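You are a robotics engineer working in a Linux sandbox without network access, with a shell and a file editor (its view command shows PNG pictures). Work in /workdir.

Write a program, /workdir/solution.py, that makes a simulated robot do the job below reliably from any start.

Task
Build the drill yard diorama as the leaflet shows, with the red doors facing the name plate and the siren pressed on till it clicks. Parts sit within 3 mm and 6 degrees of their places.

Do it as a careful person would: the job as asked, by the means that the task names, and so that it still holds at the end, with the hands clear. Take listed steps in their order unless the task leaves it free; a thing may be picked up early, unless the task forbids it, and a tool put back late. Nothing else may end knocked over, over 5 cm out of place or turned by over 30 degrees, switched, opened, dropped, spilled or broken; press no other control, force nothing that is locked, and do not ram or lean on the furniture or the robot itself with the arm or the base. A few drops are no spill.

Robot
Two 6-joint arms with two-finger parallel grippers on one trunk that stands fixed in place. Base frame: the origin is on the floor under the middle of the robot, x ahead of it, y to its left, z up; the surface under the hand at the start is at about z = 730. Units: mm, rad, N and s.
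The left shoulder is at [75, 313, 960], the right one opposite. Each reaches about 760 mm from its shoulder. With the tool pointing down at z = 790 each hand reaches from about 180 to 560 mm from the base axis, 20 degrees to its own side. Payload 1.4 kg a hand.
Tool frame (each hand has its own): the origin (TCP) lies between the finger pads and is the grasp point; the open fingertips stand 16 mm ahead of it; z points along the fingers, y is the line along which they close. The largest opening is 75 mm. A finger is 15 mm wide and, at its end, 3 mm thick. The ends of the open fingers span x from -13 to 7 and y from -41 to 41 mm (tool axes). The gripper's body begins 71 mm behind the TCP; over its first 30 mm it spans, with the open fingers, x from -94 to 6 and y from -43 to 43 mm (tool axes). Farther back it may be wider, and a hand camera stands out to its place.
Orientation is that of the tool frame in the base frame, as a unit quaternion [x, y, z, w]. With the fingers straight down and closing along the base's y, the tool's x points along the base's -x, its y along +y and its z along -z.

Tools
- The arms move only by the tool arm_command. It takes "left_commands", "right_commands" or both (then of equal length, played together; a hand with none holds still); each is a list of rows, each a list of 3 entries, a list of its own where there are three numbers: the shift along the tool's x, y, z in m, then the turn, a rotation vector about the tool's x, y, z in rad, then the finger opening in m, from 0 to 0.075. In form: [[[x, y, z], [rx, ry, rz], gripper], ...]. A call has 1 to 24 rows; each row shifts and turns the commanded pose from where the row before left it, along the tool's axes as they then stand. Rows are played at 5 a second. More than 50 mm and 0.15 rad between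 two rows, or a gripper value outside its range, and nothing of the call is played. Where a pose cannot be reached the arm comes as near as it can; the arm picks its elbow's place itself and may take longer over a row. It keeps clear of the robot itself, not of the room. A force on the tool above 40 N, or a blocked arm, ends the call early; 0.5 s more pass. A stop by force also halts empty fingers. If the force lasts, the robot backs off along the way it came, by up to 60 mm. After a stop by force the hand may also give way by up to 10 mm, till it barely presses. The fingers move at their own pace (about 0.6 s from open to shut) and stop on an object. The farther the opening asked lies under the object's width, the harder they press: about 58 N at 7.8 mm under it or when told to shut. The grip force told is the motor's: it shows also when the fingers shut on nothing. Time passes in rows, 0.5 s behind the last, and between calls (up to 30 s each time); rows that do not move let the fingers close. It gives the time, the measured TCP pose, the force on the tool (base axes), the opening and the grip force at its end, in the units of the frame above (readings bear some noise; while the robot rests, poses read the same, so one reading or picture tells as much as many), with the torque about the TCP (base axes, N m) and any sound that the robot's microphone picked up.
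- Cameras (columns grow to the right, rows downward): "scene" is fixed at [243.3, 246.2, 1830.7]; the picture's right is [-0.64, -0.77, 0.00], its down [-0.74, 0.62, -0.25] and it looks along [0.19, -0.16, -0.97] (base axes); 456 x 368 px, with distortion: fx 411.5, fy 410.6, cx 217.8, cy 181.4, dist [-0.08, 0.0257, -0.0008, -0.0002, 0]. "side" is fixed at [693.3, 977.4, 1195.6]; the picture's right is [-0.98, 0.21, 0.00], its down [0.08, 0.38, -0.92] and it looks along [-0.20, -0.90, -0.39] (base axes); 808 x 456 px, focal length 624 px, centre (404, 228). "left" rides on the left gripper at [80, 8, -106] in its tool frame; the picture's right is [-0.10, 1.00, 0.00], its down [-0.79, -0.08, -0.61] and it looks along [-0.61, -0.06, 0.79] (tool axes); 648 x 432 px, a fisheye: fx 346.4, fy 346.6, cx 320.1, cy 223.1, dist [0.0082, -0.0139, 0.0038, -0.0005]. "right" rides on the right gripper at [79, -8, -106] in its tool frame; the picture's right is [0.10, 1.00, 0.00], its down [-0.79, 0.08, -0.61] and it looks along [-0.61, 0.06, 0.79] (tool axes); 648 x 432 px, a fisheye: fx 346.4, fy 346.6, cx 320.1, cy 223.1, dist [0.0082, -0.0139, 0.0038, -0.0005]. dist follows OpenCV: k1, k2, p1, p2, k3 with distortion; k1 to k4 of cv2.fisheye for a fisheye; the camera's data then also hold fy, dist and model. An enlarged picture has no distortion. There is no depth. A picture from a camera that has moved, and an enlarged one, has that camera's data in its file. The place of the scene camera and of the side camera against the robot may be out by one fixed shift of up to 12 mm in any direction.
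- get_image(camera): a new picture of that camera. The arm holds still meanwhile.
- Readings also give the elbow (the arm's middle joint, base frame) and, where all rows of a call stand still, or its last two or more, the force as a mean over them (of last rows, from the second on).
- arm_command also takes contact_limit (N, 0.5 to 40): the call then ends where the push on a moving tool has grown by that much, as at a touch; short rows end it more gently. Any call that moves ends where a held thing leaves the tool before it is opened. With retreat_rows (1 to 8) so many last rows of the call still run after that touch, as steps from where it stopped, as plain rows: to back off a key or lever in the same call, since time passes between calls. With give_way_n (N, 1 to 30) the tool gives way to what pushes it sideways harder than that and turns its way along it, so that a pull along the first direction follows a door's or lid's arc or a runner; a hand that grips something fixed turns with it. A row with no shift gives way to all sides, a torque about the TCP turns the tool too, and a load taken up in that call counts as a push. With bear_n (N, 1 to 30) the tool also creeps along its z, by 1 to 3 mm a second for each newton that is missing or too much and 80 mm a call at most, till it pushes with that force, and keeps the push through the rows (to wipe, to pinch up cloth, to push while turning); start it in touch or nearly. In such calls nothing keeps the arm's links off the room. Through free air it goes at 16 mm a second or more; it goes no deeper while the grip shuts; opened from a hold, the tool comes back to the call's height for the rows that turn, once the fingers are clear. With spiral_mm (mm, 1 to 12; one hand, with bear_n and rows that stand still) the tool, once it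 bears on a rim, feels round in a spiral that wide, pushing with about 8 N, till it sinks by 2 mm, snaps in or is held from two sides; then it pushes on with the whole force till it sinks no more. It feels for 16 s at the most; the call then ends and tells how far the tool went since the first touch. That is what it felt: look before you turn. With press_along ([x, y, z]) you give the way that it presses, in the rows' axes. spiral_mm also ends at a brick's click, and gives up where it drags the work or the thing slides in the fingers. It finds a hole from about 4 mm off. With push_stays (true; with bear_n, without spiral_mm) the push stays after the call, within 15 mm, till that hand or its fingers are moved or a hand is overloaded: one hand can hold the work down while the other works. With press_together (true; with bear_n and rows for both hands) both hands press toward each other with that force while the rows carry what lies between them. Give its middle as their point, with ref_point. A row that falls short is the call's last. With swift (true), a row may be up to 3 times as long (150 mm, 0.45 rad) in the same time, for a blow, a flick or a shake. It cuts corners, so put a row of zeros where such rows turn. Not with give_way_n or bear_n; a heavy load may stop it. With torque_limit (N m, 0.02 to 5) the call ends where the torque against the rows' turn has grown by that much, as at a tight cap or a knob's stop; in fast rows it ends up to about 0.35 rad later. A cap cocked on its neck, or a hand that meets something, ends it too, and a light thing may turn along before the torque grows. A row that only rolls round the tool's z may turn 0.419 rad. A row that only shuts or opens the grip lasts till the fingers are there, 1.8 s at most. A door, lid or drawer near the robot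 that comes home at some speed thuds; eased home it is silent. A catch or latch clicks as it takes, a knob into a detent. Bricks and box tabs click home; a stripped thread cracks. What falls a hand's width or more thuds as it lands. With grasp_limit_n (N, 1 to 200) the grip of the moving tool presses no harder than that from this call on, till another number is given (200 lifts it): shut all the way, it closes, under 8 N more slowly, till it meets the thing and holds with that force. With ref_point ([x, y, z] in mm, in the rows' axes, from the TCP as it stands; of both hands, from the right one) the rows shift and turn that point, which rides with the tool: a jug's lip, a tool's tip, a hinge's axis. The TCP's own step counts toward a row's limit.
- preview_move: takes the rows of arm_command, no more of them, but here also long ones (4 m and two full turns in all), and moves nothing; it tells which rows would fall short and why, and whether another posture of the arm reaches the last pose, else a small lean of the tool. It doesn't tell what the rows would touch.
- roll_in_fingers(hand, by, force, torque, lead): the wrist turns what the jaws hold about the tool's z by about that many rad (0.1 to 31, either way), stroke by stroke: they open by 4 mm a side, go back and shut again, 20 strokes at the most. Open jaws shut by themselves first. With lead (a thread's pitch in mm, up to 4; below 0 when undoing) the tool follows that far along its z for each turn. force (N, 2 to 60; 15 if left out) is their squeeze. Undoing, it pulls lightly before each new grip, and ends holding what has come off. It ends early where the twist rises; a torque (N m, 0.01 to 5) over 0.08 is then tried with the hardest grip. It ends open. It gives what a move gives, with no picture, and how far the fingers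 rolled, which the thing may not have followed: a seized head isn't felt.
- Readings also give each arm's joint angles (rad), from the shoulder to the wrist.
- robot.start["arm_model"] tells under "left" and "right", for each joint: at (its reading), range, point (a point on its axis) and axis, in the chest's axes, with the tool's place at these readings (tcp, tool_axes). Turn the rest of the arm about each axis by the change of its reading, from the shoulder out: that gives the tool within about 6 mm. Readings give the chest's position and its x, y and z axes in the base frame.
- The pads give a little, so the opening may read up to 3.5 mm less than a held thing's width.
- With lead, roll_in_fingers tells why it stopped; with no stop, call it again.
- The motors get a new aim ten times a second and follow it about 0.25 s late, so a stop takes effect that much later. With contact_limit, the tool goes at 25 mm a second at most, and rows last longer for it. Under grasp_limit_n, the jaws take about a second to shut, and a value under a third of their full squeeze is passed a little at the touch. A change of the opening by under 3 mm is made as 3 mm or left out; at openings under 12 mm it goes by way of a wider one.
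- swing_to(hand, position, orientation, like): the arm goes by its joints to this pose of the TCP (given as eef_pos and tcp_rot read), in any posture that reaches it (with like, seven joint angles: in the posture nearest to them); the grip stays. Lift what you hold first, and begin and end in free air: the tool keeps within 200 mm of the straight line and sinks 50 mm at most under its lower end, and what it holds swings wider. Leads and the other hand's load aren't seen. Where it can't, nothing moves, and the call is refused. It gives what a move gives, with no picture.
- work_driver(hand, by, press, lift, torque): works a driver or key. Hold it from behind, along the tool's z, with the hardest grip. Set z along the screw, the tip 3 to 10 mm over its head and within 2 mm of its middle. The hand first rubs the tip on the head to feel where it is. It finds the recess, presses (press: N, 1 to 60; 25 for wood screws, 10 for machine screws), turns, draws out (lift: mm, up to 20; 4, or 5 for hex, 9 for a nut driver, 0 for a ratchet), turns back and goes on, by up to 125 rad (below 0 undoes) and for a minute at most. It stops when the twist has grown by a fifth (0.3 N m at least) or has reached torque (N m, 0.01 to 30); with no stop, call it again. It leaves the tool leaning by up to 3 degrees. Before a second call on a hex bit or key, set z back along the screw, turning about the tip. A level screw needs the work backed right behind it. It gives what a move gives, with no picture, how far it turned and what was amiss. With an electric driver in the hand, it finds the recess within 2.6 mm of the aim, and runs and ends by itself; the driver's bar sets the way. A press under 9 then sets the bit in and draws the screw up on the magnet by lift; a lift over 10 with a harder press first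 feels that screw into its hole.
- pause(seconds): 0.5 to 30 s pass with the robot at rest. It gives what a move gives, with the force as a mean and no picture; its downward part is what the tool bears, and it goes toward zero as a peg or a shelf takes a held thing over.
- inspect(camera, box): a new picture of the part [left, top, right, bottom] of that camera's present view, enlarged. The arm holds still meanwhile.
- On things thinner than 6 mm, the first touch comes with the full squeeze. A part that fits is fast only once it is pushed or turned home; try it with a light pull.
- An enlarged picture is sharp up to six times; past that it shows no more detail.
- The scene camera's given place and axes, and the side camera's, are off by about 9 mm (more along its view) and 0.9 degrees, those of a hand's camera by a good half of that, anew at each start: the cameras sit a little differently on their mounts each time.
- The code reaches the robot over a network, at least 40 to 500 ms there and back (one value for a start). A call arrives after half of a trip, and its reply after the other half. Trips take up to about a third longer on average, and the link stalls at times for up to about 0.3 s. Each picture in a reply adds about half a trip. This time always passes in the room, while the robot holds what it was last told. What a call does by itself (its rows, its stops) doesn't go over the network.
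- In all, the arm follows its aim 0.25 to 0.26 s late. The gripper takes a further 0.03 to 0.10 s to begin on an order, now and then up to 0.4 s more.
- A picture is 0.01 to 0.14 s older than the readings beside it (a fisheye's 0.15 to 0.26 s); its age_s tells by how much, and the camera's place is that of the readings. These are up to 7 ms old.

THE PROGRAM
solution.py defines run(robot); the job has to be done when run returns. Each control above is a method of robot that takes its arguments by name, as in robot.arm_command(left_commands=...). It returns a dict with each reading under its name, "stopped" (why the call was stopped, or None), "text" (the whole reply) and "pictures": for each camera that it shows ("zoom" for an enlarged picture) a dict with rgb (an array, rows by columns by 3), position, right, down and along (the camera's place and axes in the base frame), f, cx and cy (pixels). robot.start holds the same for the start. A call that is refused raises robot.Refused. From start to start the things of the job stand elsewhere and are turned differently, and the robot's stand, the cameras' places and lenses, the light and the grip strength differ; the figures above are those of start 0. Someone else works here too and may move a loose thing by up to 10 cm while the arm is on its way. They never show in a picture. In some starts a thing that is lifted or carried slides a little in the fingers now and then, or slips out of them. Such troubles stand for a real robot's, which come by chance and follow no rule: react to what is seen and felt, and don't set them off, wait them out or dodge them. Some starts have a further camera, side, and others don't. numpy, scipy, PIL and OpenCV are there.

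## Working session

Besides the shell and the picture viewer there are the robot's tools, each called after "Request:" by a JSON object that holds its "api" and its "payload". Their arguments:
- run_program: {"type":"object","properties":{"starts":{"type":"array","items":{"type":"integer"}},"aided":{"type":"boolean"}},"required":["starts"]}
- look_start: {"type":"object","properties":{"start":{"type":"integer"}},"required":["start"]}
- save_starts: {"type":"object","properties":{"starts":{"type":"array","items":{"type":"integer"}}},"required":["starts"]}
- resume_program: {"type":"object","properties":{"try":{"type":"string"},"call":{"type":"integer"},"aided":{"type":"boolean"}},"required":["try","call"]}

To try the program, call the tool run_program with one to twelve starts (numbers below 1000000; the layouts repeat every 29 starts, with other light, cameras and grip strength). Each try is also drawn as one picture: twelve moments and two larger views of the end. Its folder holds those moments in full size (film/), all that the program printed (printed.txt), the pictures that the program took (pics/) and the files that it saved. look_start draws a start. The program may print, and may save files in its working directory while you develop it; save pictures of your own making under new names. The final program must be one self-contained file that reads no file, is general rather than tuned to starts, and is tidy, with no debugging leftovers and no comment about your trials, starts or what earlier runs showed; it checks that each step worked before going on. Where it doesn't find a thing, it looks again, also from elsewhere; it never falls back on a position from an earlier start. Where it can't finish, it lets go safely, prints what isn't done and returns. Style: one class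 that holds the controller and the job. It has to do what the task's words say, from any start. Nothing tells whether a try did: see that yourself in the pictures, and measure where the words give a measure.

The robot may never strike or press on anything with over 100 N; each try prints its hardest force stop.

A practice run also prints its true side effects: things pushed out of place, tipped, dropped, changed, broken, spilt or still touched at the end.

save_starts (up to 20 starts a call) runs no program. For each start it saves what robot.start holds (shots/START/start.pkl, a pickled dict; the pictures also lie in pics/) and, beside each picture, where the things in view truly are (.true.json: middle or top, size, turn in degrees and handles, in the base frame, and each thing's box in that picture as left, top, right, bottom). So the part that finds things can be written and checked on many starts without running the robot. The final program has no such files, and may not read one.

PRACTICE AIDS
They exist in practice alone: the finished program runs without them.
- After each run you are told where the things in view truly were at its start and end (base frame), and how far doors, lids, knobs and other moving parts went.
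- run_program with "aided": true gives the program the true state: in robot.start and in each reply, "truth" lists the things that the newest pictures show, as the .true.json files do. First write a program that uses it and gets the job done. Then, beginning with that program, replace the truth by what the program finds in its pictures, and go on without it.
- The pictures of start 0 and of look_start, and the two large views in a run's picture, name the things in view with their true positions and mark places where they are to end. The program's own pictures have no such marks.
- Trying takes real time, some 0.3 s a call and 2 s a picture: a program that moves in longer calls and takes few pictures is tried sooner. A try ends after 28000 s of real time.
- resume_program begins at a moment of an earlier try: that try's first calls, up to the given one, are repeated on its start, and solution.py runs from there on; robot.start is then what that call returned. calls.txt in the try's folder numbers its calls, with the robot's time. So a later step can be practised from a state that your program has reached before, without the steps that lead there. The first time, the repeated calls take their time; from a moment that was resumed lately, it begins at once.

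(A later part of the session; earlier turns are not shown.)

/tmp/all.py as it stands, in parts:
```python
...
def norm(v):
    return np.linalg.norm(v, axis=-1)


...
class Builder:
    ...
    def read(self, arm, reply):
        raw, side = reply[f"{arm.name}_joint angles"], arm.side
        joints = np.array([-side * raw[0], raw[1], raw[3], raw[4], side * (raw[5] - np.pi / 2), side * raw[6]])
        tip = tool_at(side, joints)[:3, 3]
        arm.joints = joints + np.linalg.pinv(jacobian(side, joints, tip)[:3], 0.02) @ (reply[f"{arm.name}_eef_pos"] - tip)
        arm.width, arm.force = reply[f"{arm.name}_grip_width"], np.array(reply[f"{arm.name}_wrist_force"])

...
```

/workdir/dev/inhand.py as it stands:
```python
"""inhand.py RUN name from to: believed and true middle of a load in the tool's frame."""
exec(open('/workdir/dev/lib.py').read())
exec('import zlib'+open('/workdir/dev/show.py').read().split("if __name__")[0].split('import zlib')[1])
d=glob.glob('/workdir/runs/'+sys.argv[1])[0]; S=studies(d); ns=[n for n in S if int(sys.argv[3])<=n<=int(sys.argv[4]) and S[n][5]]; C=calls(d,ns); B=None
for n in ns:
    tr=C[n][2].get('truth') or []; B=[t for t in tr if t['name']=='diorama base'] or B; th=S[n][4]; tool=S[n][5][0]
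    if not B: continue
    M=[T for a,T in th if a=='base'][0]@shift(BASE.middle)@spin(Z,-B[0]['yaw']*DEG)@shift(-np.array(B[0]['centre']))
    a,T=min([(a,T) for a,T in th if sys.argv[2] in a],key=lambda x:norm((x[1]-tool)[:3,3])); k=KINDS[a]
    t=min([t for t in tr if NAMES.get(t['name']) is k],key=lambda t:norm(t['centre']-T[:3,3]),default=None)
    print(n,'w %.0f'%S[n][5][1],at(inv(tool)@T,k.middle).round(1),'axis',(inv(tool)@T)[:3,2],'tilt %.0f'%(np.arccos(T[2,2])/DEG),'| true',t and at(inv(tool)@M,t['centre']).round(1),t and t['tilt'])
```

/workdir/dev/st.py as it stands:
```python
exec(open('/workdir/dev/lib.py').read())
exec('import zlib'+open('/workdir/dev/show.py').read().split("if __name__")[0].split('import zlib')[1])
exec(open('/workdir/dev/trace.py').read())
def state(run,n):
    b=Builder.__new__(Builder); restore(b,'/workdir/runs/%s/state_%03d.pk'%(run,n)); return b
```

```bash
cd /workdir/runs; awk '$1>=26 && $1<=100' 019_start3/trace.txt | cut -c1-150 | grep -v -E " see | load " | head -60; cd ../dev; python3 inhand.py 019_start3 butt 35 100 | awk 'NR%3==1'
```

```text
 26    59  pick water butt water butt
 26    59   plan_pick water butt water butt 
 26    59     -> right at [ 373.8 -199.5  733.1] pinch [ 0.  0. 25.] tilt 22 
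 28    66   reconsider right water butt
 31    70     miss [-0.7  1.7 -1.4] [-0.4  0.1  0.1] 1.7 step [ 10   0   0   0 -11 -12]
 32    72     miss [-0.2 -0.5 -0.8] [ 0.2  0.2 -0.2] 0.6 step [ 0  0  0  0 -3  0]
 33    75   grip 0 -> 28.8
 36    77  put right water butt
 36    77   plan_put right water butt
 36    77     -> base [552.7  -2.  752.1] tilt 22
 40    87   plan_put right water butt
 40    87     -> base [552.8  -1.1 751.4] tilt 28
 43    91   aim right 
 46    95      miss [2.4 1.6 3.5] [ 1.9 -1.4 -0. ] 3.1 step [  0  -6   0  -9   0 -12]
 49    98      miss [-3.3 -4.4 -4.4] [-1.8  0.9  0. ] 5.5 step [ 0  7  0 17 -6  6]
 52   101      miss [2.8 2.3 3. ] [ 1.9 -1.4 -0. ] 3.9 step [  0  -4   0 -14   0 -10]
 55   105      miss [-1.2 -2.6 -0.7] [-1.5  0.2  0. ] 3.5 step [ 0  0  0 11 -6  7]
 58   108      miss [ 0.   0.3 -0.5] [ 0.5 -0.2 -0. ] 0.7 step [ 0  0  0 -2  0 -2]
 58   108   lower right 
 61   112      misfit [-1.6 -2.3  5. ] 2.5d
 61   112   aim right 
 64   115      miss [1.9 4.6 4.9] [ 0.7 -0.5 -0. ] 5.0 step [  0 -10   0  -9  12   0]
 67   118      miss [1.3 1.7 2.9] [ 0.2 -0.5 -0. ] 2.0 step [ 0 -5  0 -5  0  0]
 70   122      miss [-1.1 -1.8 -0.9] [-3.1  0.4  0. ] 3.2 step [ 0  0  0 10 -4 19]
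 73   125      miss [-0.8 -0.2 -1.2] [-0.4 -0.2  0. ] 0.9 step [0 0 0 2 3 0]
 73   125   lower right 
 76   129      misfit [0.3 0.5 7.5] 1.9d
 76   129      miss [ -0.3  -0.5 -10. ] [-1.9 -0.3  0. ] 12.6 step [  0  21   0 -14  -3  17]
 79   132      misfit [0.7 0.1 2.7] 1.7d
 79   132   release right base
 81   137    grip 50 -> 49.8
 83   139    reconsider right water butt
 84   139    misfit [12.3 -1.9 12.5] 68.6d
 84   139  pick water butt water butt
 84   139   plan_pick water butt water butt 
 84   139     -> left at [564.6  -2.6 763.7] pinch [ 0.  0. 25.] tilt 24 
 88   154   reconsider left water butt
 91   159     miss [-0.6 -2.5 -0.2] [-0.4 -0.4 -0.4] 2.1 step [  0   0   0  -3 -13   0]
 92   161     miss [-2.2  1.4 -2.2] [ 0.7 -0.1 -0.1] 2.4 step [ 0  0  0 11  0 -3]
 93   163     miss [-2.   0.6 -1.9] [ 0.4 -0.   0.3] 1.9 step [0 0 0 9 0 9]
 94   164     miss [ 1.3 -0.8 -1. ] [ 0.1 -0.8 -0.2] 1.4 step [ 0  0  0 -6  0 -3]
 95   167   grip 0 -> 28.4
 98   169  put left water butt
 98   169   plan_put left water butt
 98   169     -> base [552.6  -1.3 750.4] tilt 28
35 w 29 [-2.2  0.  19.2] axis [ 0.38  0.   -0.93] tilt 1 | true [-2.   0.5 19. ] 1
40 w 29 [-6.6  1.2 22.4] axis [ 0.47 -0.06 -0.88] tilt 8 | true [-3.4  0.7 18.9] 1
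45 w 29 [-7.   1.6 21.4] axis [ 0.52 -0.09 -0.85] tilt 1 | true [-3.  -0.2 19. ] 10
49 w 29 [-7.   1.5 21.5] axis [ 0.52 -0.08 -0.85] tilt 2 | true [-3.2  0.  18. ] 11
54 w 29 [-6.7  2.1 21.3] axis [ 0.51 -0.12 -0.85] tilt 1 | true [-3.4  0.5 18.3] 11
58 w 29 [-6.9  1.8 21.5] axis [ 0.52 -0.1  -0.85] tilt 1 | true [-3.1  0.5 18. ] 10
63 w 29 [-6.8  2.  21.3] axis [ 0.51 -0.12 -0.85] tilt 1 | true [-3.6  0.7 18.4] 10
67 w 29 [-6.8  2.1 21.4] axis [ 0.51 -0.12 -0.85] tilt 1 | true [-3.   0.1 17.6] 10
72 w 29 [-7.1  1.5 21.4] axis [ 0.53 -0.08 -0.85] tilt 2 | true [-2.7  0.6 17.9] 10
76 w 29 [-7.1  1.4 21.4] axis [ 0.53 -0.07 -0.85] tilt 2 | true [-3.7  0.1 18.2] 10
83 w 50 [-8.1 -2.1 55.2] axis [ 0.54 -0.07 -0.84] tilt 2 | true [-14.6   1.6  54.1] 69
97 w 28 [-4.8  0.  18.9] axis [ 0.72 -0.   -0.7 ] tilt 69 | true [-4.8  0.  17.3] 69
```

```bash
cd /workdir/dev; python3 show.py 019_start3 36 40 46 61 79 83 cols=3 w=600; grep " load " ../runs/019_start3/trace.txt | head -4
```

```text
 36    77     load 0.29 [-2.3  0.2 18.7] axis [ 38   0 -92] anchor [-2.2 -0.  19.2]
 40    87     load 0.30 [-6.6  1.2 22.4] axis [ 47  -6 -88] anchor [-6.6  1.2 22.4]
 43    91     load 0.27 [-7.   1.6 21.4] axis [ 52  -9 -85] anchor [-6.6  1.2 22.4]
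 46    95      load 0.28 [-6.8  2.1 21.2] axis [ 52 -12 -85] anchor [-6.6  1.2 22.4]
```

View /tmp/s.png

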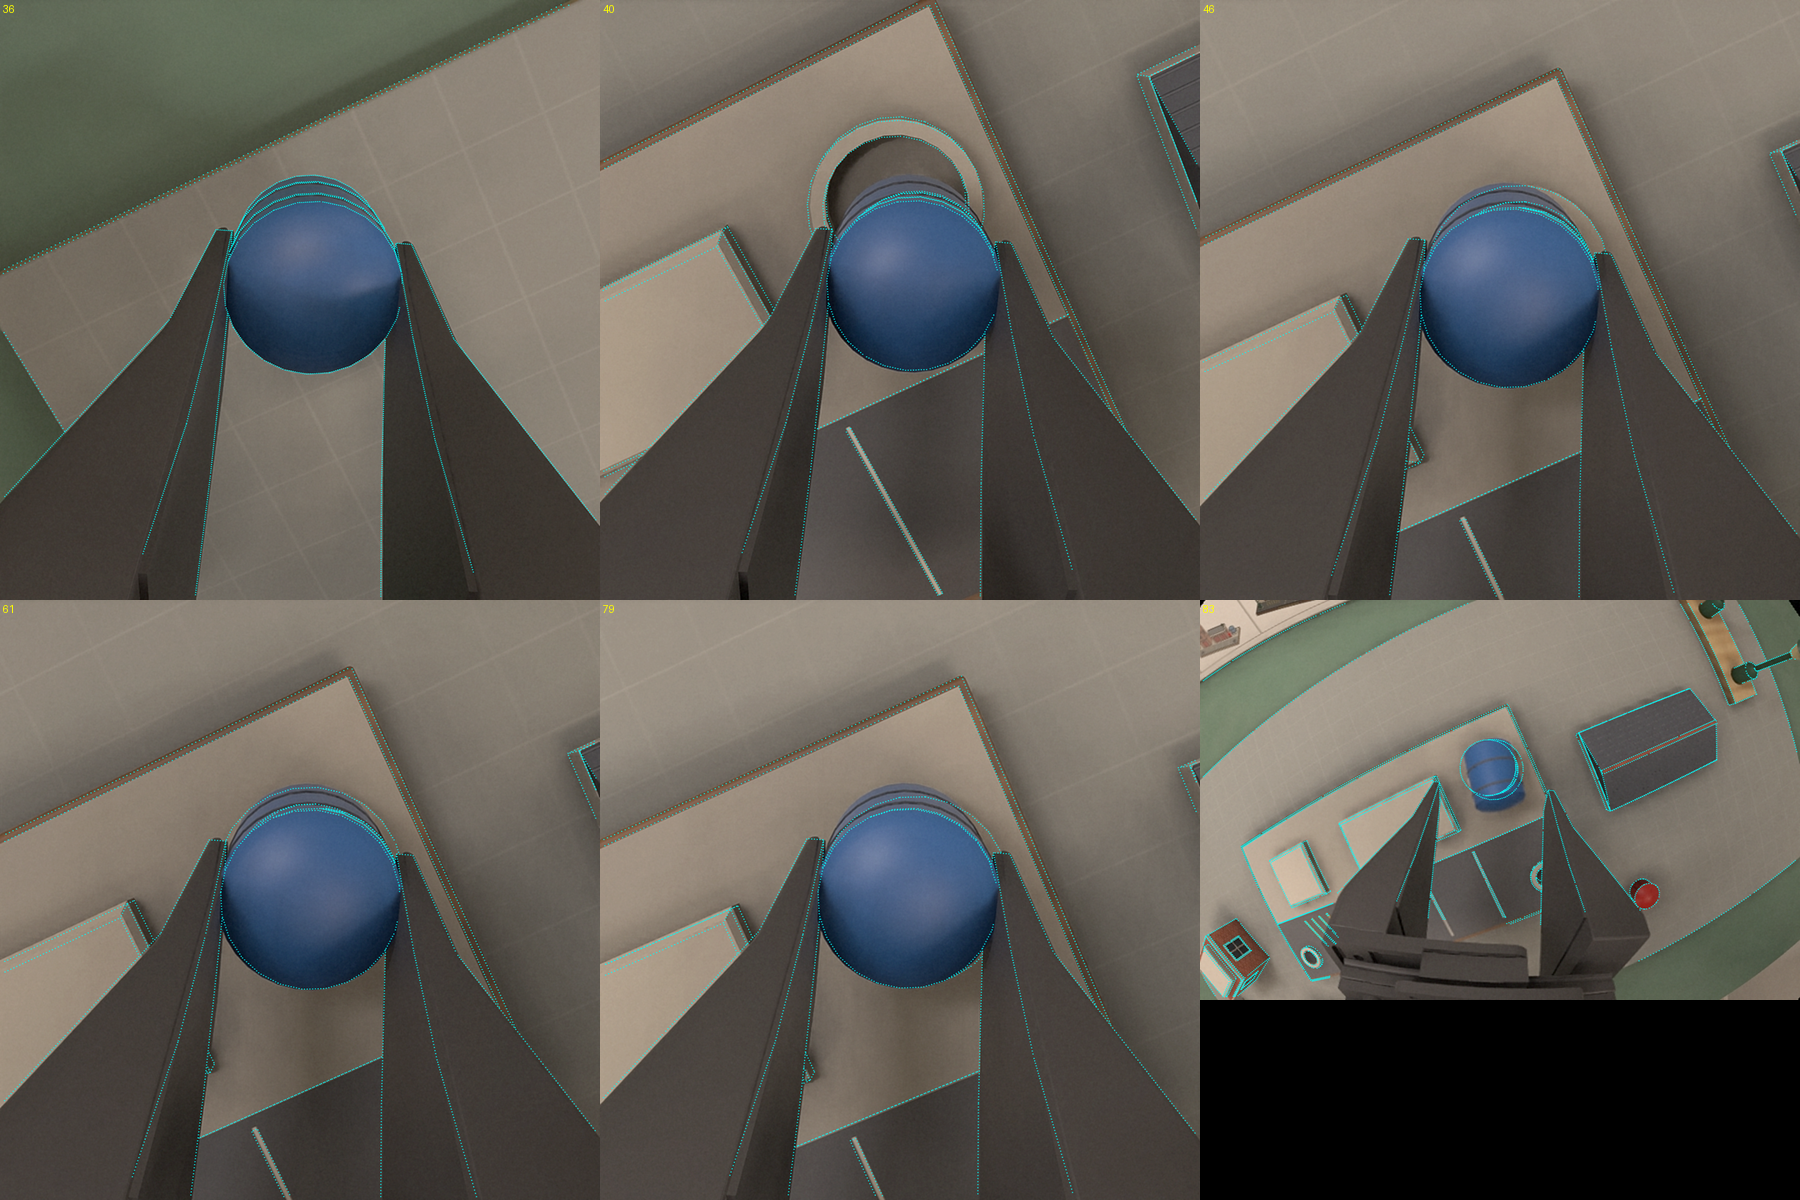

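```bash
cd /workdir/dev; cat > slides.py <<'E'
"""slides.py RUNGLOB: changes of the believed in-hand pose, with the truth's."""
exec(open('/workdir/dev/st.py').read())
import re
for d in sorted(glob.glob('/workdir/runs/'+sys.argv[1])):
    L=open(d+'/trace.txt').read().split('\n'); last=None; out=[]
    for l in L:
        w=l.split()
        if len(w)>3 and w[2]=='pick': cur=w[3]+w[4][:2]; last=None
        if len(w)>3 and w[2]=='load':
            v=np.array(re.findall(r'-?\d+\.?\d*',l)[2:9],float)
            if last is not None and (norm(v[1:4]-last[1:4])>1.5 or norm(v[4:7]-last[4:7])>5): out.append('%s@%s d%s a%s s%.2f>%.2f'%(cur,w[0],(v[1:4]-last[1:4]).round(1).tolist(),(v[4:7]-last[4:7]).astype(int).tolist(),last[0],v[0]))
            last=v
    print(d[-11:]); [print('   ',o) for o in out[:16]]
E
python3 slides.py '019_*'
```

```text
/019_start0
    waterbu@41 d[0.2, -0.1, 1.1] a[-7, 3, -2] s0.24>0.22
    waterbu@44 d[-0.1, 0.1, -1.2] a[7, -3, 2] s0.22>0.21
    waterbu@47 d[-0.4, -0.4, 0.8] a[-1, 5, 0] s0.21>0.23
    waterbu@53 d[0.3, 0.1, 0.6] a[-6, -1, -2] s0.24>0.21
    waterbu@56 d[-0.4, -0.1, -0.8] a[7, 1, 2] s0.21>0.21
    pumpho@150 d[-0.2, 0.1, 2.5] a[4, -1, 1] s0.40>0.23
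/019_start3
    waterbu@40 d[-4.3, 1.0, 3.7] a[9, -6, 4] s0.29>0.30
    waterbu@43 d[-0.4, 0.4, -1.0] a[5, -3, 3] s0.30>0.27
    waterbu@105 d[0.5, 0.0, 0.8] a[-6, 0, -3] s0.31>0.28
    waterbu@117 d[-0.4, 0.7, 0.8] a[0, -6, 0] s0.33>0.30
    waterbu@120 d[0.3, -0.7, -0.9] a[1, 5, 0] s0.30>0.32
    waterbu@135 d[-0.4, 0.0, -0.9] a[5, 0, 2] s0.26>0.34
    waterbu@141 d[-1.1, -0.2, 1.6] a[0, 0, 1] s0.34>0.33
/019_start4
    pumpho@66 d[0.3, -0.1, 3.7] a[2, -3, 0] s0.37>0.31
    groundst@141 d[0.2, 0.1, 2.7] a[5, 0, 0] s0.38>0.33
    sirensi@261 d[-0.7, -0.4, -1.5] a[9, 2, -3] s0.20>0.14
    sirensi@264 d[1.2, 0.1, 5.1] a[64, -2, 3] s0.14>0.24
    sirensi@269 d[-1.3, -0.2, 2.7] a[6, -5, 3] s0.24>0.33
    sirensi@317 d[2.3, 0.3, -2.8] a[2, -4, 1] s0.26>0.31
    sirensi@335 d[-3.6, -0.5, 5.7] a[1, 0, 0] s0.31>0.34
    sirensi@362 d[2.8, 0.8, -14.2] a[57, 6, 91] s0.32>0.11
    sirensi@369 d[-0.6, -0.3, -0.1] a[-1, 1, -13] s0.11>0.13
    sirensi@372 d[0.3, -0.1, 0.0] a[1, -1, 6] s0.13>0.12
    sirensi@417 d[1.5, -0.1, -1.3] a[7, 1, -14] s0.12>0.23
    sirensi@449 d[-0.6, -0.1, -0.4] a[6, 0, -6] s0.13>0.13
/019_start9
    pumpho@84 d[2.3, 0.1, 3.4] a[-1, 0, 2] s0.30>0.31
    lanternpo@290 d[0.9, 0.1, -1.3] a[0, -1, 0] s0.39>0.38
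    lanternpo@293 d[-1.6, -0.1, 2.5] a[0, 1, 0] s0.38>0.38
    lanternpo@299 d[-0.8, 0.0, 1.4] a[-1, 0, 0] s0.38>0.36
    lanternpo@305 d[0.8, 0.0, -1.4] a[0, 0, 0] s0.36>0.36
    lanternpo@335 d[-1.4, 0.1, 1.8] a[0, 0, 0] s0.38>0.36
    lanternpo@359 d[1.6, -0.4, -2.2] a[0, 1, 0] s0.37>0.38
    lanternpo@383 d[-2.8, 0.6, 3.9] a[0, 0, 0] s0.39>0.38
    lanternpo@386 d[-0.9, -0.1, 1.3] a[0, 1, 0] s0.38>0.37
    lanternpo@427 d[-0.7, 0.0, 1.6] a[-2, 0, -1] s0.29>0.30
    lanternpo@467 d[-0.6, 0.0, 1.5] a[-1, 0, 0] s0.33>0.36
```

```bash
cd /workdir/runs; awk '$1>=269 && $1<=405' 019_start9/trace.txt | cut -c1-130 | grep -E "misfit|->|lower|F " | head -40; cd ../dev; python3 inhand.py 019_start9 post 278 405 | awk 'NR%6==1'; python3 show.py 019_start9 279 297 303 cols=3 w=600
```

```text
269   484    misfit [-0.9 -0.7  1. ] 3.3d
269   484     -> right at [ 448.2 -216.3  740.8] pinch [-0.  0. 24.] tilt 30 
276   503   grip 0 -> 12.6
279   505     -> base [371.1 212.3 737.8] tilt 30
305   544   lower right 
308   548      misfit [ 1.4  2.6 11.2] 0.3d
329   571   lower right 
332   575      misfit [ 1.   2.3 11.3] 0.4d
353   598   lower right 
356   601      misfit [ 1.6  5.6 19.6] 0.8d
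377   625   lower right 
380   629      misfit [ 1.8  7.3 13.8] 0.5d
392   642   lower right 
395   646      misfit [ 0.2  0.6 11.3] 1.1d
398   650      misfit [0.3 0.3 3.4] 1.4d
401   654      misfit [-0.1  0.2  1.9] 0.5d
403   658    grip 34 -> 33.6
405   661    misfit [ 2.   0.4 -0.2] 1.0d
405   661     -> right at [ 508.2 -216.2  730.4] pinch [ 0. -0. 24.] tilt 15 
278 w 13 [10.7  0.  -8.9] axis [ 0.5   0.   -0.86] tilt 0 | true [12.5  0.  -8.5] 1
289 w 13 [11.2  0.4 -8.5] axis [ 0.51 -0.   -0.86] tilt 1 | true [10.8  0.5 -9.5] 1
298 w 13 [11.2  0.4 -8.4] axis [ 0.51 -0.   -0.86] tilt 1 | true [11.1  0.3 -9.4] 0
307 w 13 [11.3  0.4 -8.5] axis [ 0.51 -0.   -0.86] tilt 1 | true [ 11.5  -0.1 -10.2] 0
316 w 13 [11.1  0.4 -8.3] axis [ 0.51 -0.   -0.86] tilt 1 | true [ 10.7   0.6 -10.1] 1
325 w 13 [10.9  0.4 -8.1] axis [ 0.51 -0.   -0.86] tilt 0 | true [11.3  0.4 -9.7] 1
334 w 13 [11.3  0.4 -8.6] axis [ 0.51 -0.   -0.86] tilt 1 | true [11.2  0.3 -9.7] 1
343 w 13 [ 9.9  0.6 -6.7] axis [ 0.51 -0.   -0.86] tilt 1 | true [10.5  0.7 -9.7] 1
352 w 13 [10.   0.6 -6.8] axis [ 0.51 -0.   -0.86] tilt 0 | true [11.1  0.7 -9.9] 1
361 w 13 [12.2  0.2 -9.9] axis [ 0.51 -0.   -0.86] tilt 1 | true [11.1  0.7 -9.7] 1
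370 w 13 [ 12.4   0.2 -10.2] axis [ 0.51 -0.01 -0.86] tilt 0 | true [10.6  1.  -9.5] 1
379 w 13 [ 12.4   0.2 -10.3] axis [ 0.51 -0.01 -0.86] tilt 0 | true [11.6  0.2 -9.8] 1
388 w 13 [ 9.   0.7 -5.4] axis [ 0.51 -0.   -0.86] tilt 1 | true [11.3  0.4 -9. ] 2
397 w 13 [ 8.9  0.7 -5.2] axis [ 0.51 -0.   -0.86] tilt 1 | true [11.2  0.8 -9.4] 2Traceback (most recent call last):
  File "/workdir/dev/show.py", line 26, in <module>
    name,k,r=C[n]; v=view_of(list(r['pictures'].values())[-1])
                             ~~~~~~~~~~~~~~~~~~~~~~~~~~~~^^^^
IndexError: list index out of range
```

View /tmp/s.png

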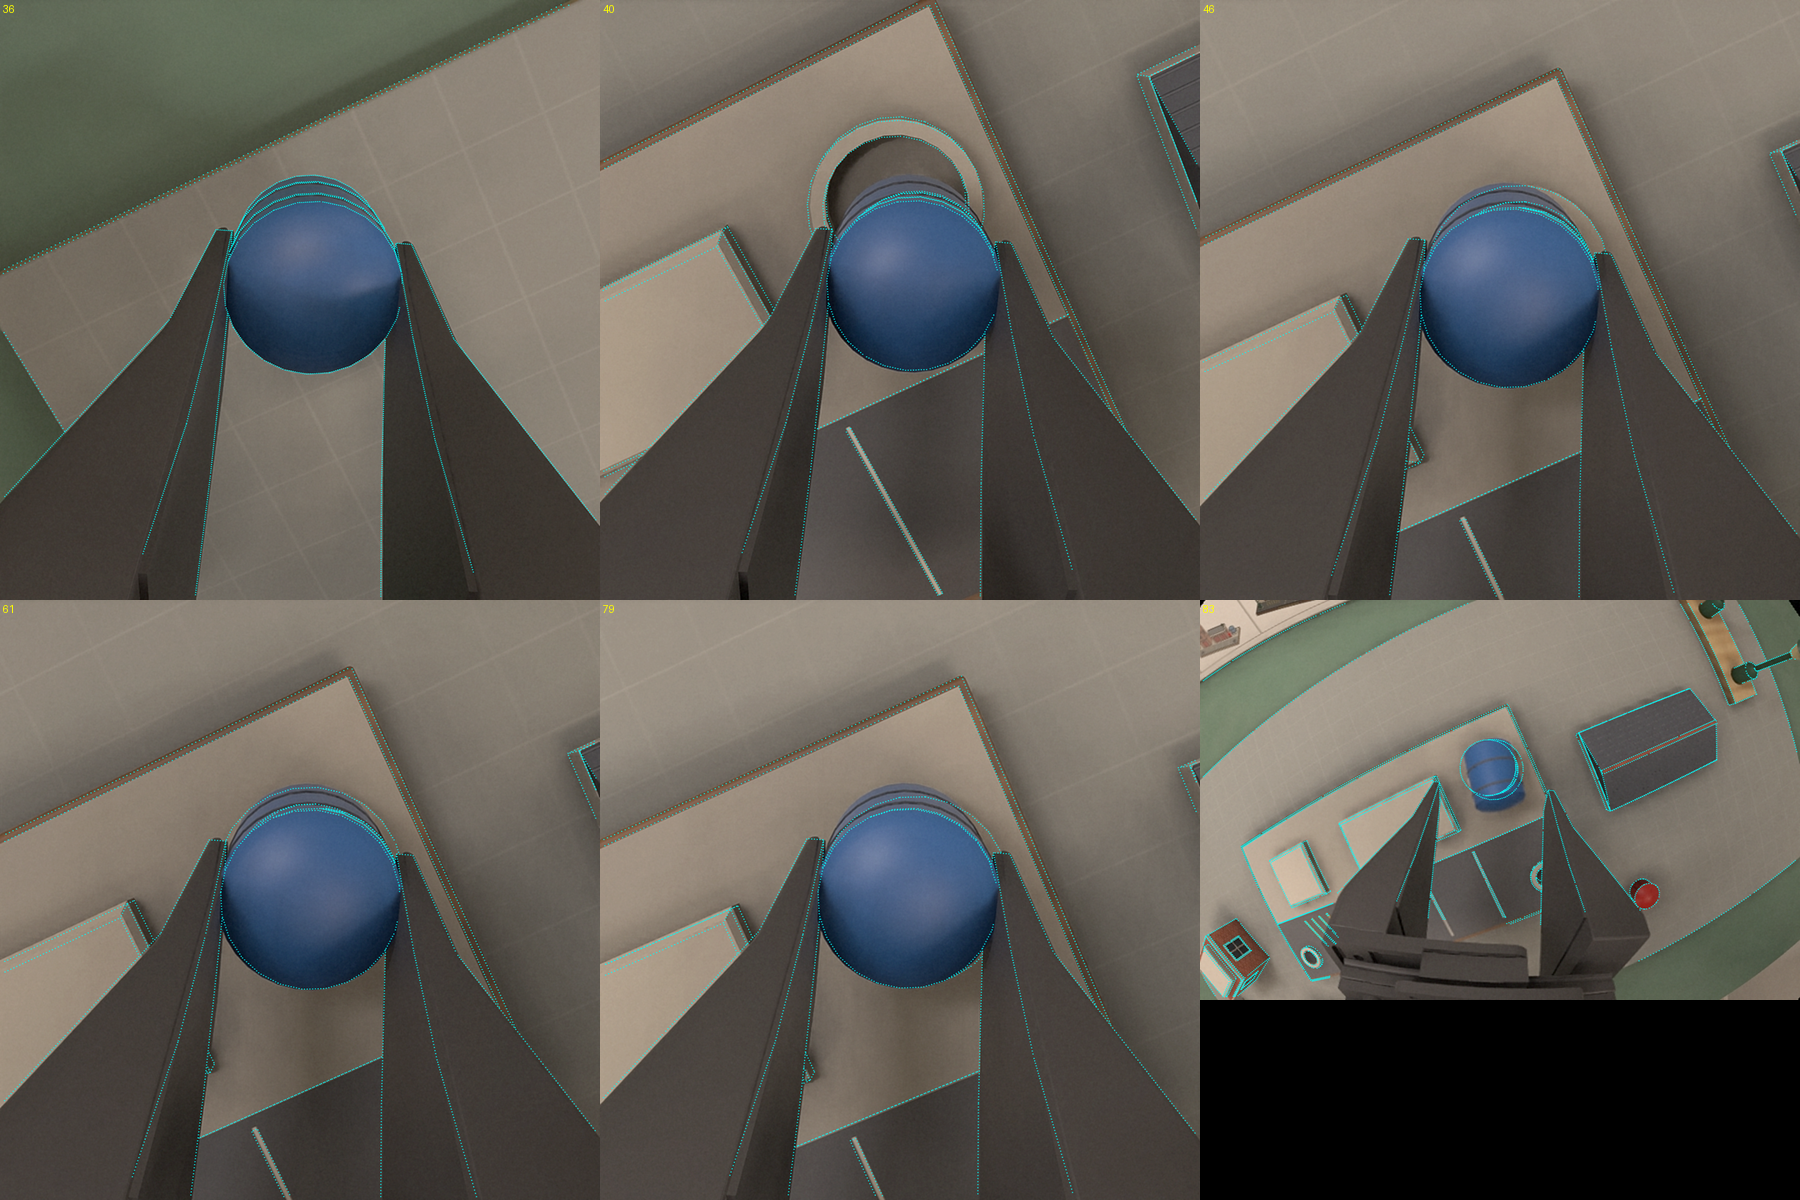

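```bash
cd /workdir && wc -l src/*.py && cat dev/opt.py && cat src/i_hands.py
```

```text
    95 src/a_geom.py
    55 src/b_shapes.py
   173 src/b_things.py
   311 src/c_vision.py
   168 src/d_arm.py
   118 src/e_belief.py
   192 src/f_motion.py
   330 src/g_look.py
   141 src/h_plan.py
   207 src/i_hands.py
    98 src/j_job.py
     4 src/z_run.py
  1892 total
sim=1100; real=5400; most=6; upto={0:2,3:2}.get(start,99)
    # ------------------------------------------------------------ handling

    def backed(self, part, tool):
        """The tool's pose, in a part's frame, drawn back till the fingertips are clear of the part."""
        return tool @ shift(0, 0, -min(34 - at(inv(tool), part.sort.corners)[:, 2].min(), 65))

    def pick(self, part, step):
        sort = part.sort
        shunned = list(self.tried)
        for _ in range(3):
            plan, planned = self.plan_pick(part, step, shunned), self.where(part)
            if not plan:
                return self.shove(part, step)
            arm, take, hold = plan
            self.tried = shunned + [planned @ take]
            self.travel(arm, joints_for(arm.side, planned @ self.backed(part, take)), opening_for(sort))
            self.check(arm, part)
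            if part.sort is not sort:
                raise RuntimeError(f"that is no {sort.name}")
            if close(planned, self.where(part), 8, 8) and np.isfinite(
                    self.costs_at(arm, part, self.where(part)[None], take[None], 0.5)[0, 0, 0]):
                break
        else:
            raise RuntimeError(f"the {sort.name} is hard to get at")
        self.line(arm, self.where(part) @ self.backed(part, take), shift(0, 0, 1) @ self.where(part) @ take)
        self.loosen(part, 1, 1.5)
        if not self.look(arm.camera, part)[1][0]:
            raise RuntimeError(f"the {sort.name} is not between the fingers")
        for left in (3, 2, 1, 0):
            turns, miss = self.nudge(arm, self.where(arm) @ shift(PINCH), self.where(part) @ take @ shift(PINCH),
                                     (1.2, 1 + take[2, 3] / 30, 2, 2))
            if miss > 12 or miss > 5 and not left:
                raise RuntimeError(f"the fingers do not get round the {sort.name}")
            if miss < 1.6 or not (left and turns.any()):
                break
            self.follow(arm, self.posture(arm) + turns, pace=8)
        self.grip(arm, 0, grasp_limit_n=CARRYING_GRIP)
        if not -4.5 < arm.width - sort.width < 7:
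            raise RuntimeError(f"the fingers have not met the {sort.name}")
        off = inv(self.where(arm)) @ self.where(part) @ take  # shutting takes away all of it but two shifts and a swing
        off = np.r_[at(off, PINCH) - PINCH, turn_of(off)] * (1, 0, 1, 0, 1, 0)
        arm.load, arm.hold, part.clicked = part, about(PINCH, off) @ inv(hold), False
        self.move_node(part, self.where(arm) @ arm.hold, spread(0.01, 0.001), arm)
        self.line(arm, shift(0, 0, 24) @ self.where(arm))
        self.see_load(arm, None, spread(1, 2) if np.allclose(take, hold) else spread(5, 7))
        arm.hold = part.T

    def shove(self, part, step):
        """Push a part that no hand can take, with the tip of the shut fingers."""
        part.shoved += 1
        if part.shoved > 5:
            raise RuntimeError(f"no hand can take the {part.sort.name} to its place")
        arm, tools, push = self.plan_shove(part, step)
        planned = self.where(part)
        self.travel(arm, joints_for(arm.side, tools[0]), 0)
        self.check(arm, part)
        if close(planned, self.where(part), 8, 8):
            moved = shift((self.where(part) - planned)[:3, 3])
            above, start, end = moved @ tools
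            self.line(arm, above, start)
            self.line(arm, end, pace=6)
            self.move_node(part, moved @ push.place, spread((6, 6, 2), (3, 3, 9)), self.board)
            back = shift(-10 * push.way) @ end
            self.line(arm, back, shift(0, 0, 30) @ back)
            self.grip(arm, 75 * (self.gaps(arm, self.posture(arm)[None], hand_balls(0, 75), self.obstacles())[0] > 8))
            self.check(arm, part)

    def fit_load(self, view, arm, hold, doubt):
        """Fit the load from one way of lying in the fingers, out of which it may have slid down or swung."""
        sort, tool = arm.load.sort, self.where(arm)
        T, pivot, aside = tool @ hold, at(tool, PINCH), unit(np.cross(tool[:3, 1], Z))
        axes = np.c_[aside, tool[:3, 1], np.cross(aside, tool[:3, 1])]
        prior = doubt + spread((0.6, 0.35, 3), (1, 1.5 if sort is SIREN else 5, 1), axes)
        score, found = self.rate(view, sort, T, self.scenery(arm.camera, arm.load), pivot, prior, shade=1.1)
        if sort.round:  # its size in the picture does not tell its distance well enough
            ray, pull = unit(at(found, sort.middle) - view.T[:3, 3]), np.linalg.inv(prior[:3, :3])
            found = shift(-ray * (ray @ pull @ (at(found @ inv(T), pivot) - pivot)) / (ray @ pull @ ray)) @ found
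        return score, inv(tool) @ alike(sort, found, T)

    def see_load(self, arm, bearer=None, doubt=0):
        """Find how the load lies in the fingers now, and where its bearer is."""
        part, beside = arm.load, [self.base, bearer or self.base]
        view, there = self.look(arm.camera, *beside)
        if part.sort.round:
            view = self.look(arm.camera, *beside, points=self.around(part, 16))[0]
        score, hold = self.fit_load(view, arm, arm.hold, doubt)
        if score < 0.7 * part.score or not close(hold, arm.hold, 3, 8):
            down = -Z @ self.where(arm)[:3, :3] * (1, 0, 1)
            slips = [shift(down * drop) @ about(PINCH, np.r_[0, 0, 0, Y * swing * DEG]) @ arm.hold for drop, swing in SLIPS]
            best = max((self.fit_load(view, arm, way, 0) for way in (hold, *slips)), key=lambda pair: pair[0])
            score, hold = best if best[0] > 1.15 * score + 0.04 else (score, hold)
            if score < 0.04:
                raise RuntimeError(f"the {part.sort.name} is not to be seen in the fingers")
            arm.hold = hold
        part.T, part.score = hold, score
        if bearer and bearer is not self.board and not (bearer.known and any(there)):
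            self.base.known = there[0]
            raise RuntimeError(f"the place for the {part.sort.name} is not to be seen")

    def put(self, arm, step):
        """Set the load into its seat or, if it is not held rightly for that, down on the board."""
        part = arm.load
        for _ in range(3):
            target, planned = self.plan_put(arm, step), part.T
            self.travel(arm, joints_for(arm.side, self.over(target, target.depth + 16) @ inv(part.T)))
            self.see_load(arm, target.bearer)
            if close(planned, part.T, 4, 6):
                break
        for farther in (0, 0, 2, -4, 6, -8):  # how far the load is from the camera is least certain, so vary that
            arm.hold = shift(farther * unit(PINCH - arm.camera.T[:3, 3])) @ arm.hold
            self.aim(arm, target)
            if self.lower(arm, target):
                return self.release(arm, target.bearer)
        raise RuntimeError(f"the {part.sort.name} does not go into its place")

    def over(self, target, height):
        return shift(0, 0, height) @ self.where(target.bearer) @ target.site

    def aim(self, arm, target):
        """Bring the load to hover where the lifting joint alone will lower it into the mouth of its seat."""
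        part = arm.load

        def hover():
            mouth = self.over(target, target.depth)
            way = self.sinking(arm, mouth[:3, 3])[1]
            return shift(-HOVER * way) @ alike(part.sort, mouth, self.where(part)), way

        self.line(arm, hover()[0] @ inv(part.T))
        for left in range(6, -1, -1):
            self.see_load(arm, target.bearer)
            goal, way = hover()
            turns, miss = self.nudge(arm, self.where(part), goal, (target.play / 3, 2, 1.4, 1.1), way)
            if miss < 2.2 - 0.08 * left or not (left and turns.any()):
                return
            self.follow(arm, self.posture(arm) + turns, pace=8)

    def lower(self, arm, target):
        """Let the load down and, if it has found the mouth, push it home. Returns whether it is home."""
        part = arm.load
        drop = self.where(part)[2, 3] - self.over(target, target.depth)[2, 3] + 4
        self.follow(arm, self.posture(arm) + drop * self.sinking(arm, self.where(part)[:3, 3])[0], pace=4, free=False)
        for left, most in ((2, 2), (1, 3.2), (0, 2 + target.depth / 3)):
            self.see_load(arm, target.bearer)
            T, seat = self.where(part), self.over(target, 0)
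            ray = unit(T[:3, 3] - self.where(arm.camera)[:3, 3])  # a round part's distance is not known exactly
            level = ray[:2] @ ray[:2] + 1e-6
            T = shift(ray * np.clip(ray[:2] @ (seat - T)[:2, 3] / level, -4 * level, 4 * level) * part.sort.round) @ T
            aside, above, askew = misfit(part.sort, T, seat)
            if part.sort is SIREN and target.depth:
                if aside < target.play + 0.8 and -2 < above < target.depth - 2.8:
                    return self.press(arm)
            elif aside < target.play + 0.6 and above < most and askew < 5:
                part.T = inv(self.where(arm)) @ T
                return True
            if aside > target.play + 0.3 or not left:
                return False
            goal = alike(part.sort, self.over(target, -2.5), self.where(part))
            turns, _ = self.nudge(arm, self.where(part), goal, (0.8, 0.8, 1.2, 1.5))
            self.follow(arm, self.posture(arm) + turns, pace=4, free=False)

    def press(self, arm):
        """Push the load straight down, harder and harder, till it clicks. Returns whether it has stayed on its pin."""
        part = arm.load
        self.grip(arm, 0, grasp_limit_n=PRESSING_GRIP)
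        rest, start = arm.joints + arm.sag, self.where(part)[:3, 3]
        yielding = -jacobian(arm.side, self.posture(arm), start)[2] / STIFFNESS
        for force in range(5, 48, 3):
            if not self.attempt(self.send, arm, [rest + force * yielding] * 2) or part.clicked or arm.force[2] > 36:
                break
            moved = self.where(part)[:3, 3] - start
            if norm(moved[:2]) > 3 + force / 8 or moved[2] < -6 - force / 6:
                self.send(arm, [rest] * 2)
                return False
        return True

    def release(self, arm, bearer):
        part = arm.load
        self.ease(arm)
        T, tool = self.where(part), inv(part.T)
        self.grip(arm, opening_for(part.sort))
        self.move_node(part, T, spread(1.5, 2), bearer)
        arm.load, self.tried = None, []
        self.line(arm, self.where(part) @ self.backed(part, tool))
        self.check(arm, part)

    def withdraw(self, arm):
        """After a setback: write off a load that has gone, and get the hand into free air."""
        if arm.load and arm.width < 3:
            self.lose(arm.load)
        if not arm.load and arm.opening < 30:
            self.grip(arm, min(75, max(arm.width + 20, 35)))
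        if np.abs(arm.joints - PARKED[arm.name]).max() > 0.1 and self.where(arm)[2, 3] < TABLE_Z + 280:
            back = joints_for(arm.side, shift(0, 0, 4) @ self.where(arm) @ shift(0, 0, -40))
            if not arm.load and np.isfinite(strain(back - self.offsets(arm))):
                self.follow(arm, back, 14)
            else:
                self.rise(arm, 25)

    def set_down(self, arm):
        """Give a load up: lay it on a free spot of the board, turned as it is held."""
        part, R = arm.load, pose(self.where(arm.load)[:3, :3])
        places = np.array([shift(spot - Z * at(R, part.sort.corners)[:, 2].min()) @ R for spot in self.free_spots(part)])
        tool = places[self.costs_at(arm, part, places, inv(part.T)[None], 0)[:, 0, 0].argmin()] @ inv(part.T)
        self.travel(arm, joints_for(arm.side, shift(0, 0, 24) @ tool))
        self.line(arm, tool)
        self.release(arm, self.board)
```

```bash
cd /workdir && cat src/j_job.py src/z_run.py && cat dev/tail_dev.py
```

```text
    # ------------------------------------------------------------ the steps

    def candidates(self, step):
        """The parts not yet built in that may be the one for a step, likeliest first."""
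        plain = {id(HOUSE): SHELL, id(GROUND): STOREY, id(WINDOW): STOREY}.get(id(step.sort), step.sort)
        parts = [part for part in self.parts
                 if (part.sort is step.sort or part.sort is plain) and not any(part is s.part for s in self.steps)]
        seat = self.seat(step)[:3, 3]
        return sorted(parts, key=lambda part: (
            not part.known, part.sort is not step.sort,
            -part.faces[:, 1].sum() * (step.sort is GROUND), norm(self.where(part)[:3, 3] - seat)))

    def seated(self, part, step):
        """Tick a step off if the part sits in its place."""
        aside, above, askew = misfit(part.sort, self.where(part), self.seat(step))
        if aside < 2.6 and -4 < above < 4 and askew < 4.5 and (step.sort is not SIREN or part.clicked):
            self.move_node(part, alike(part.sort, self.seat(step), self.where(part)),
                           spread((0.4, 0.4, 0.2), (0.2, 0.2, 0.8)), self.bearer(step))
            step.part = part
        return step.part is part

    def advance(self, step):
        """Do the next thing that a step needs."""
        arm = next((arm for arm in self.arms if arm.load), None)
        if arm:
            return self.put(arm, step)
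        parts = self.candidates(step)
        if not parts:
            for part in self.parts:
                if part.plain is STOREY and not any(part is s.part for s in self.steps):
                    part.sort, part.faces = STOREY, np.zeros((4, 3))
            raise RuntimeError(f"none of the storeys looks like a {step.sort.name}")
        part = parts[0]
        lost = next((other for other in self.parts if not other.known and not other.sought), None)
        if part.known and part.sort is step.sort and self.seated(part, step):
            return
        if lost or not part.known:
            if not lost and part.sought > 1:
                raise RuntimeError(f"the {part.sort.name} is nowhere to be seen")
            self.seek(lost or part)
        elif part.sort is not step.sort:
            self.walk_round(part)
        else:
            self.pick(part, step)

    def review(self):
        """Look the whole diorama over from the front, and strike out any step whose part has left its seat."""
        arm, bearers = self.arms[0], [step.below for step in self.steps]
        tops = [step for step in self.steps if not any(step is below for below in bearers)]
        postures, costs = self.vantages(arm, at(self.where(self.base), (0, -40, 70)), (170, 230))
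        facing = (tool_at(arm.side, postures) @ arm.camera.T)[:, :3, 2] @ self.where(self.base)[:3, 1]
        self.travel(arm, postures[(costs - 2 * facing).argmin()])
        self.look(arm.camera)
        for step in tops:
            if step.part:
                self.loosen(step.part, 2, 3)
                self.look(arm.camera, step.part, points=self.around(step.part, 25))
            if step.part:
                part, step.part = step.part, None
                self.seated(part, step)
        self.reviewed = all(step.part for step in self.steps)

    def proceed(self):
        step = next((step for step in self.steps if not step.part), None)
        if not self.base.known:
            self.seek_base()
        elif not self.surveyed:
            self.survey()
        elif step:
            self.advance(step)
        else:
            self.review()

    def attempt(self, action, *arguments):
        """Do something; if it goes wrong, say so and return False."""
        try:
            action(*arguments)
        except Exception as trouble:
            print(f"Setback: {trouble}")
            return False
        return True

    def build(self):
        setbacks = []
        for _ in range(120):
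            done = sum(bool(step.part) for step in self.steps)
            if self.reviewed or len(setbacks) > 24 or setbacks.count(done) > 9:
                break
            if not self.attempt(self.proceed):
                setbacks.append(done)
                for arm in self.arms:
                    self.attempt(self.withdraw, arm)
        for arm in self.arms:
            if arm.load:
                self.attempt(self.set_down, arm)
            self.attempt(self.park, arm)
        undone = [step.sort.name for step in self.steps if not step.part]
        print(f"Not in place: {', '.join(undone)}." if undone else "The diorama is built.")


def run(robot):
    Builder(robot).build()


def run(robot):
    import sys, time, traceback; sys.path.insert(0,'/workdir/dev')
    import rec
    exec(open('/workdir/dev/trace.py').read(),globals())
    import os; opt={'start':int(os.getcwd().split('start')[-1])}; exec(open('/workdir/dev/opt.py').read(),globals(),opt)
    t0=time.time(); c0=time.process_time(); r=rec.Rec(robot,opt.get('sim',1200),opt.get('real',4000)); B,say=traced(r); b=B(r); b._most=opt.get('most',99); b._upto=opt.get('upto',99)
    try:
        if 'setup' in opt: opt['setup'](b)
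        b.build()
    except BaseException: say(traceback.format_exc()); print(traceback.format_exc().strip().split('\n')[-1])
    print('done',sum(bool(s.part) for s in b.steps),'real %d cpu %d sim %d'%(time.time()-t0,time.process_time()-c0,r.time))
```

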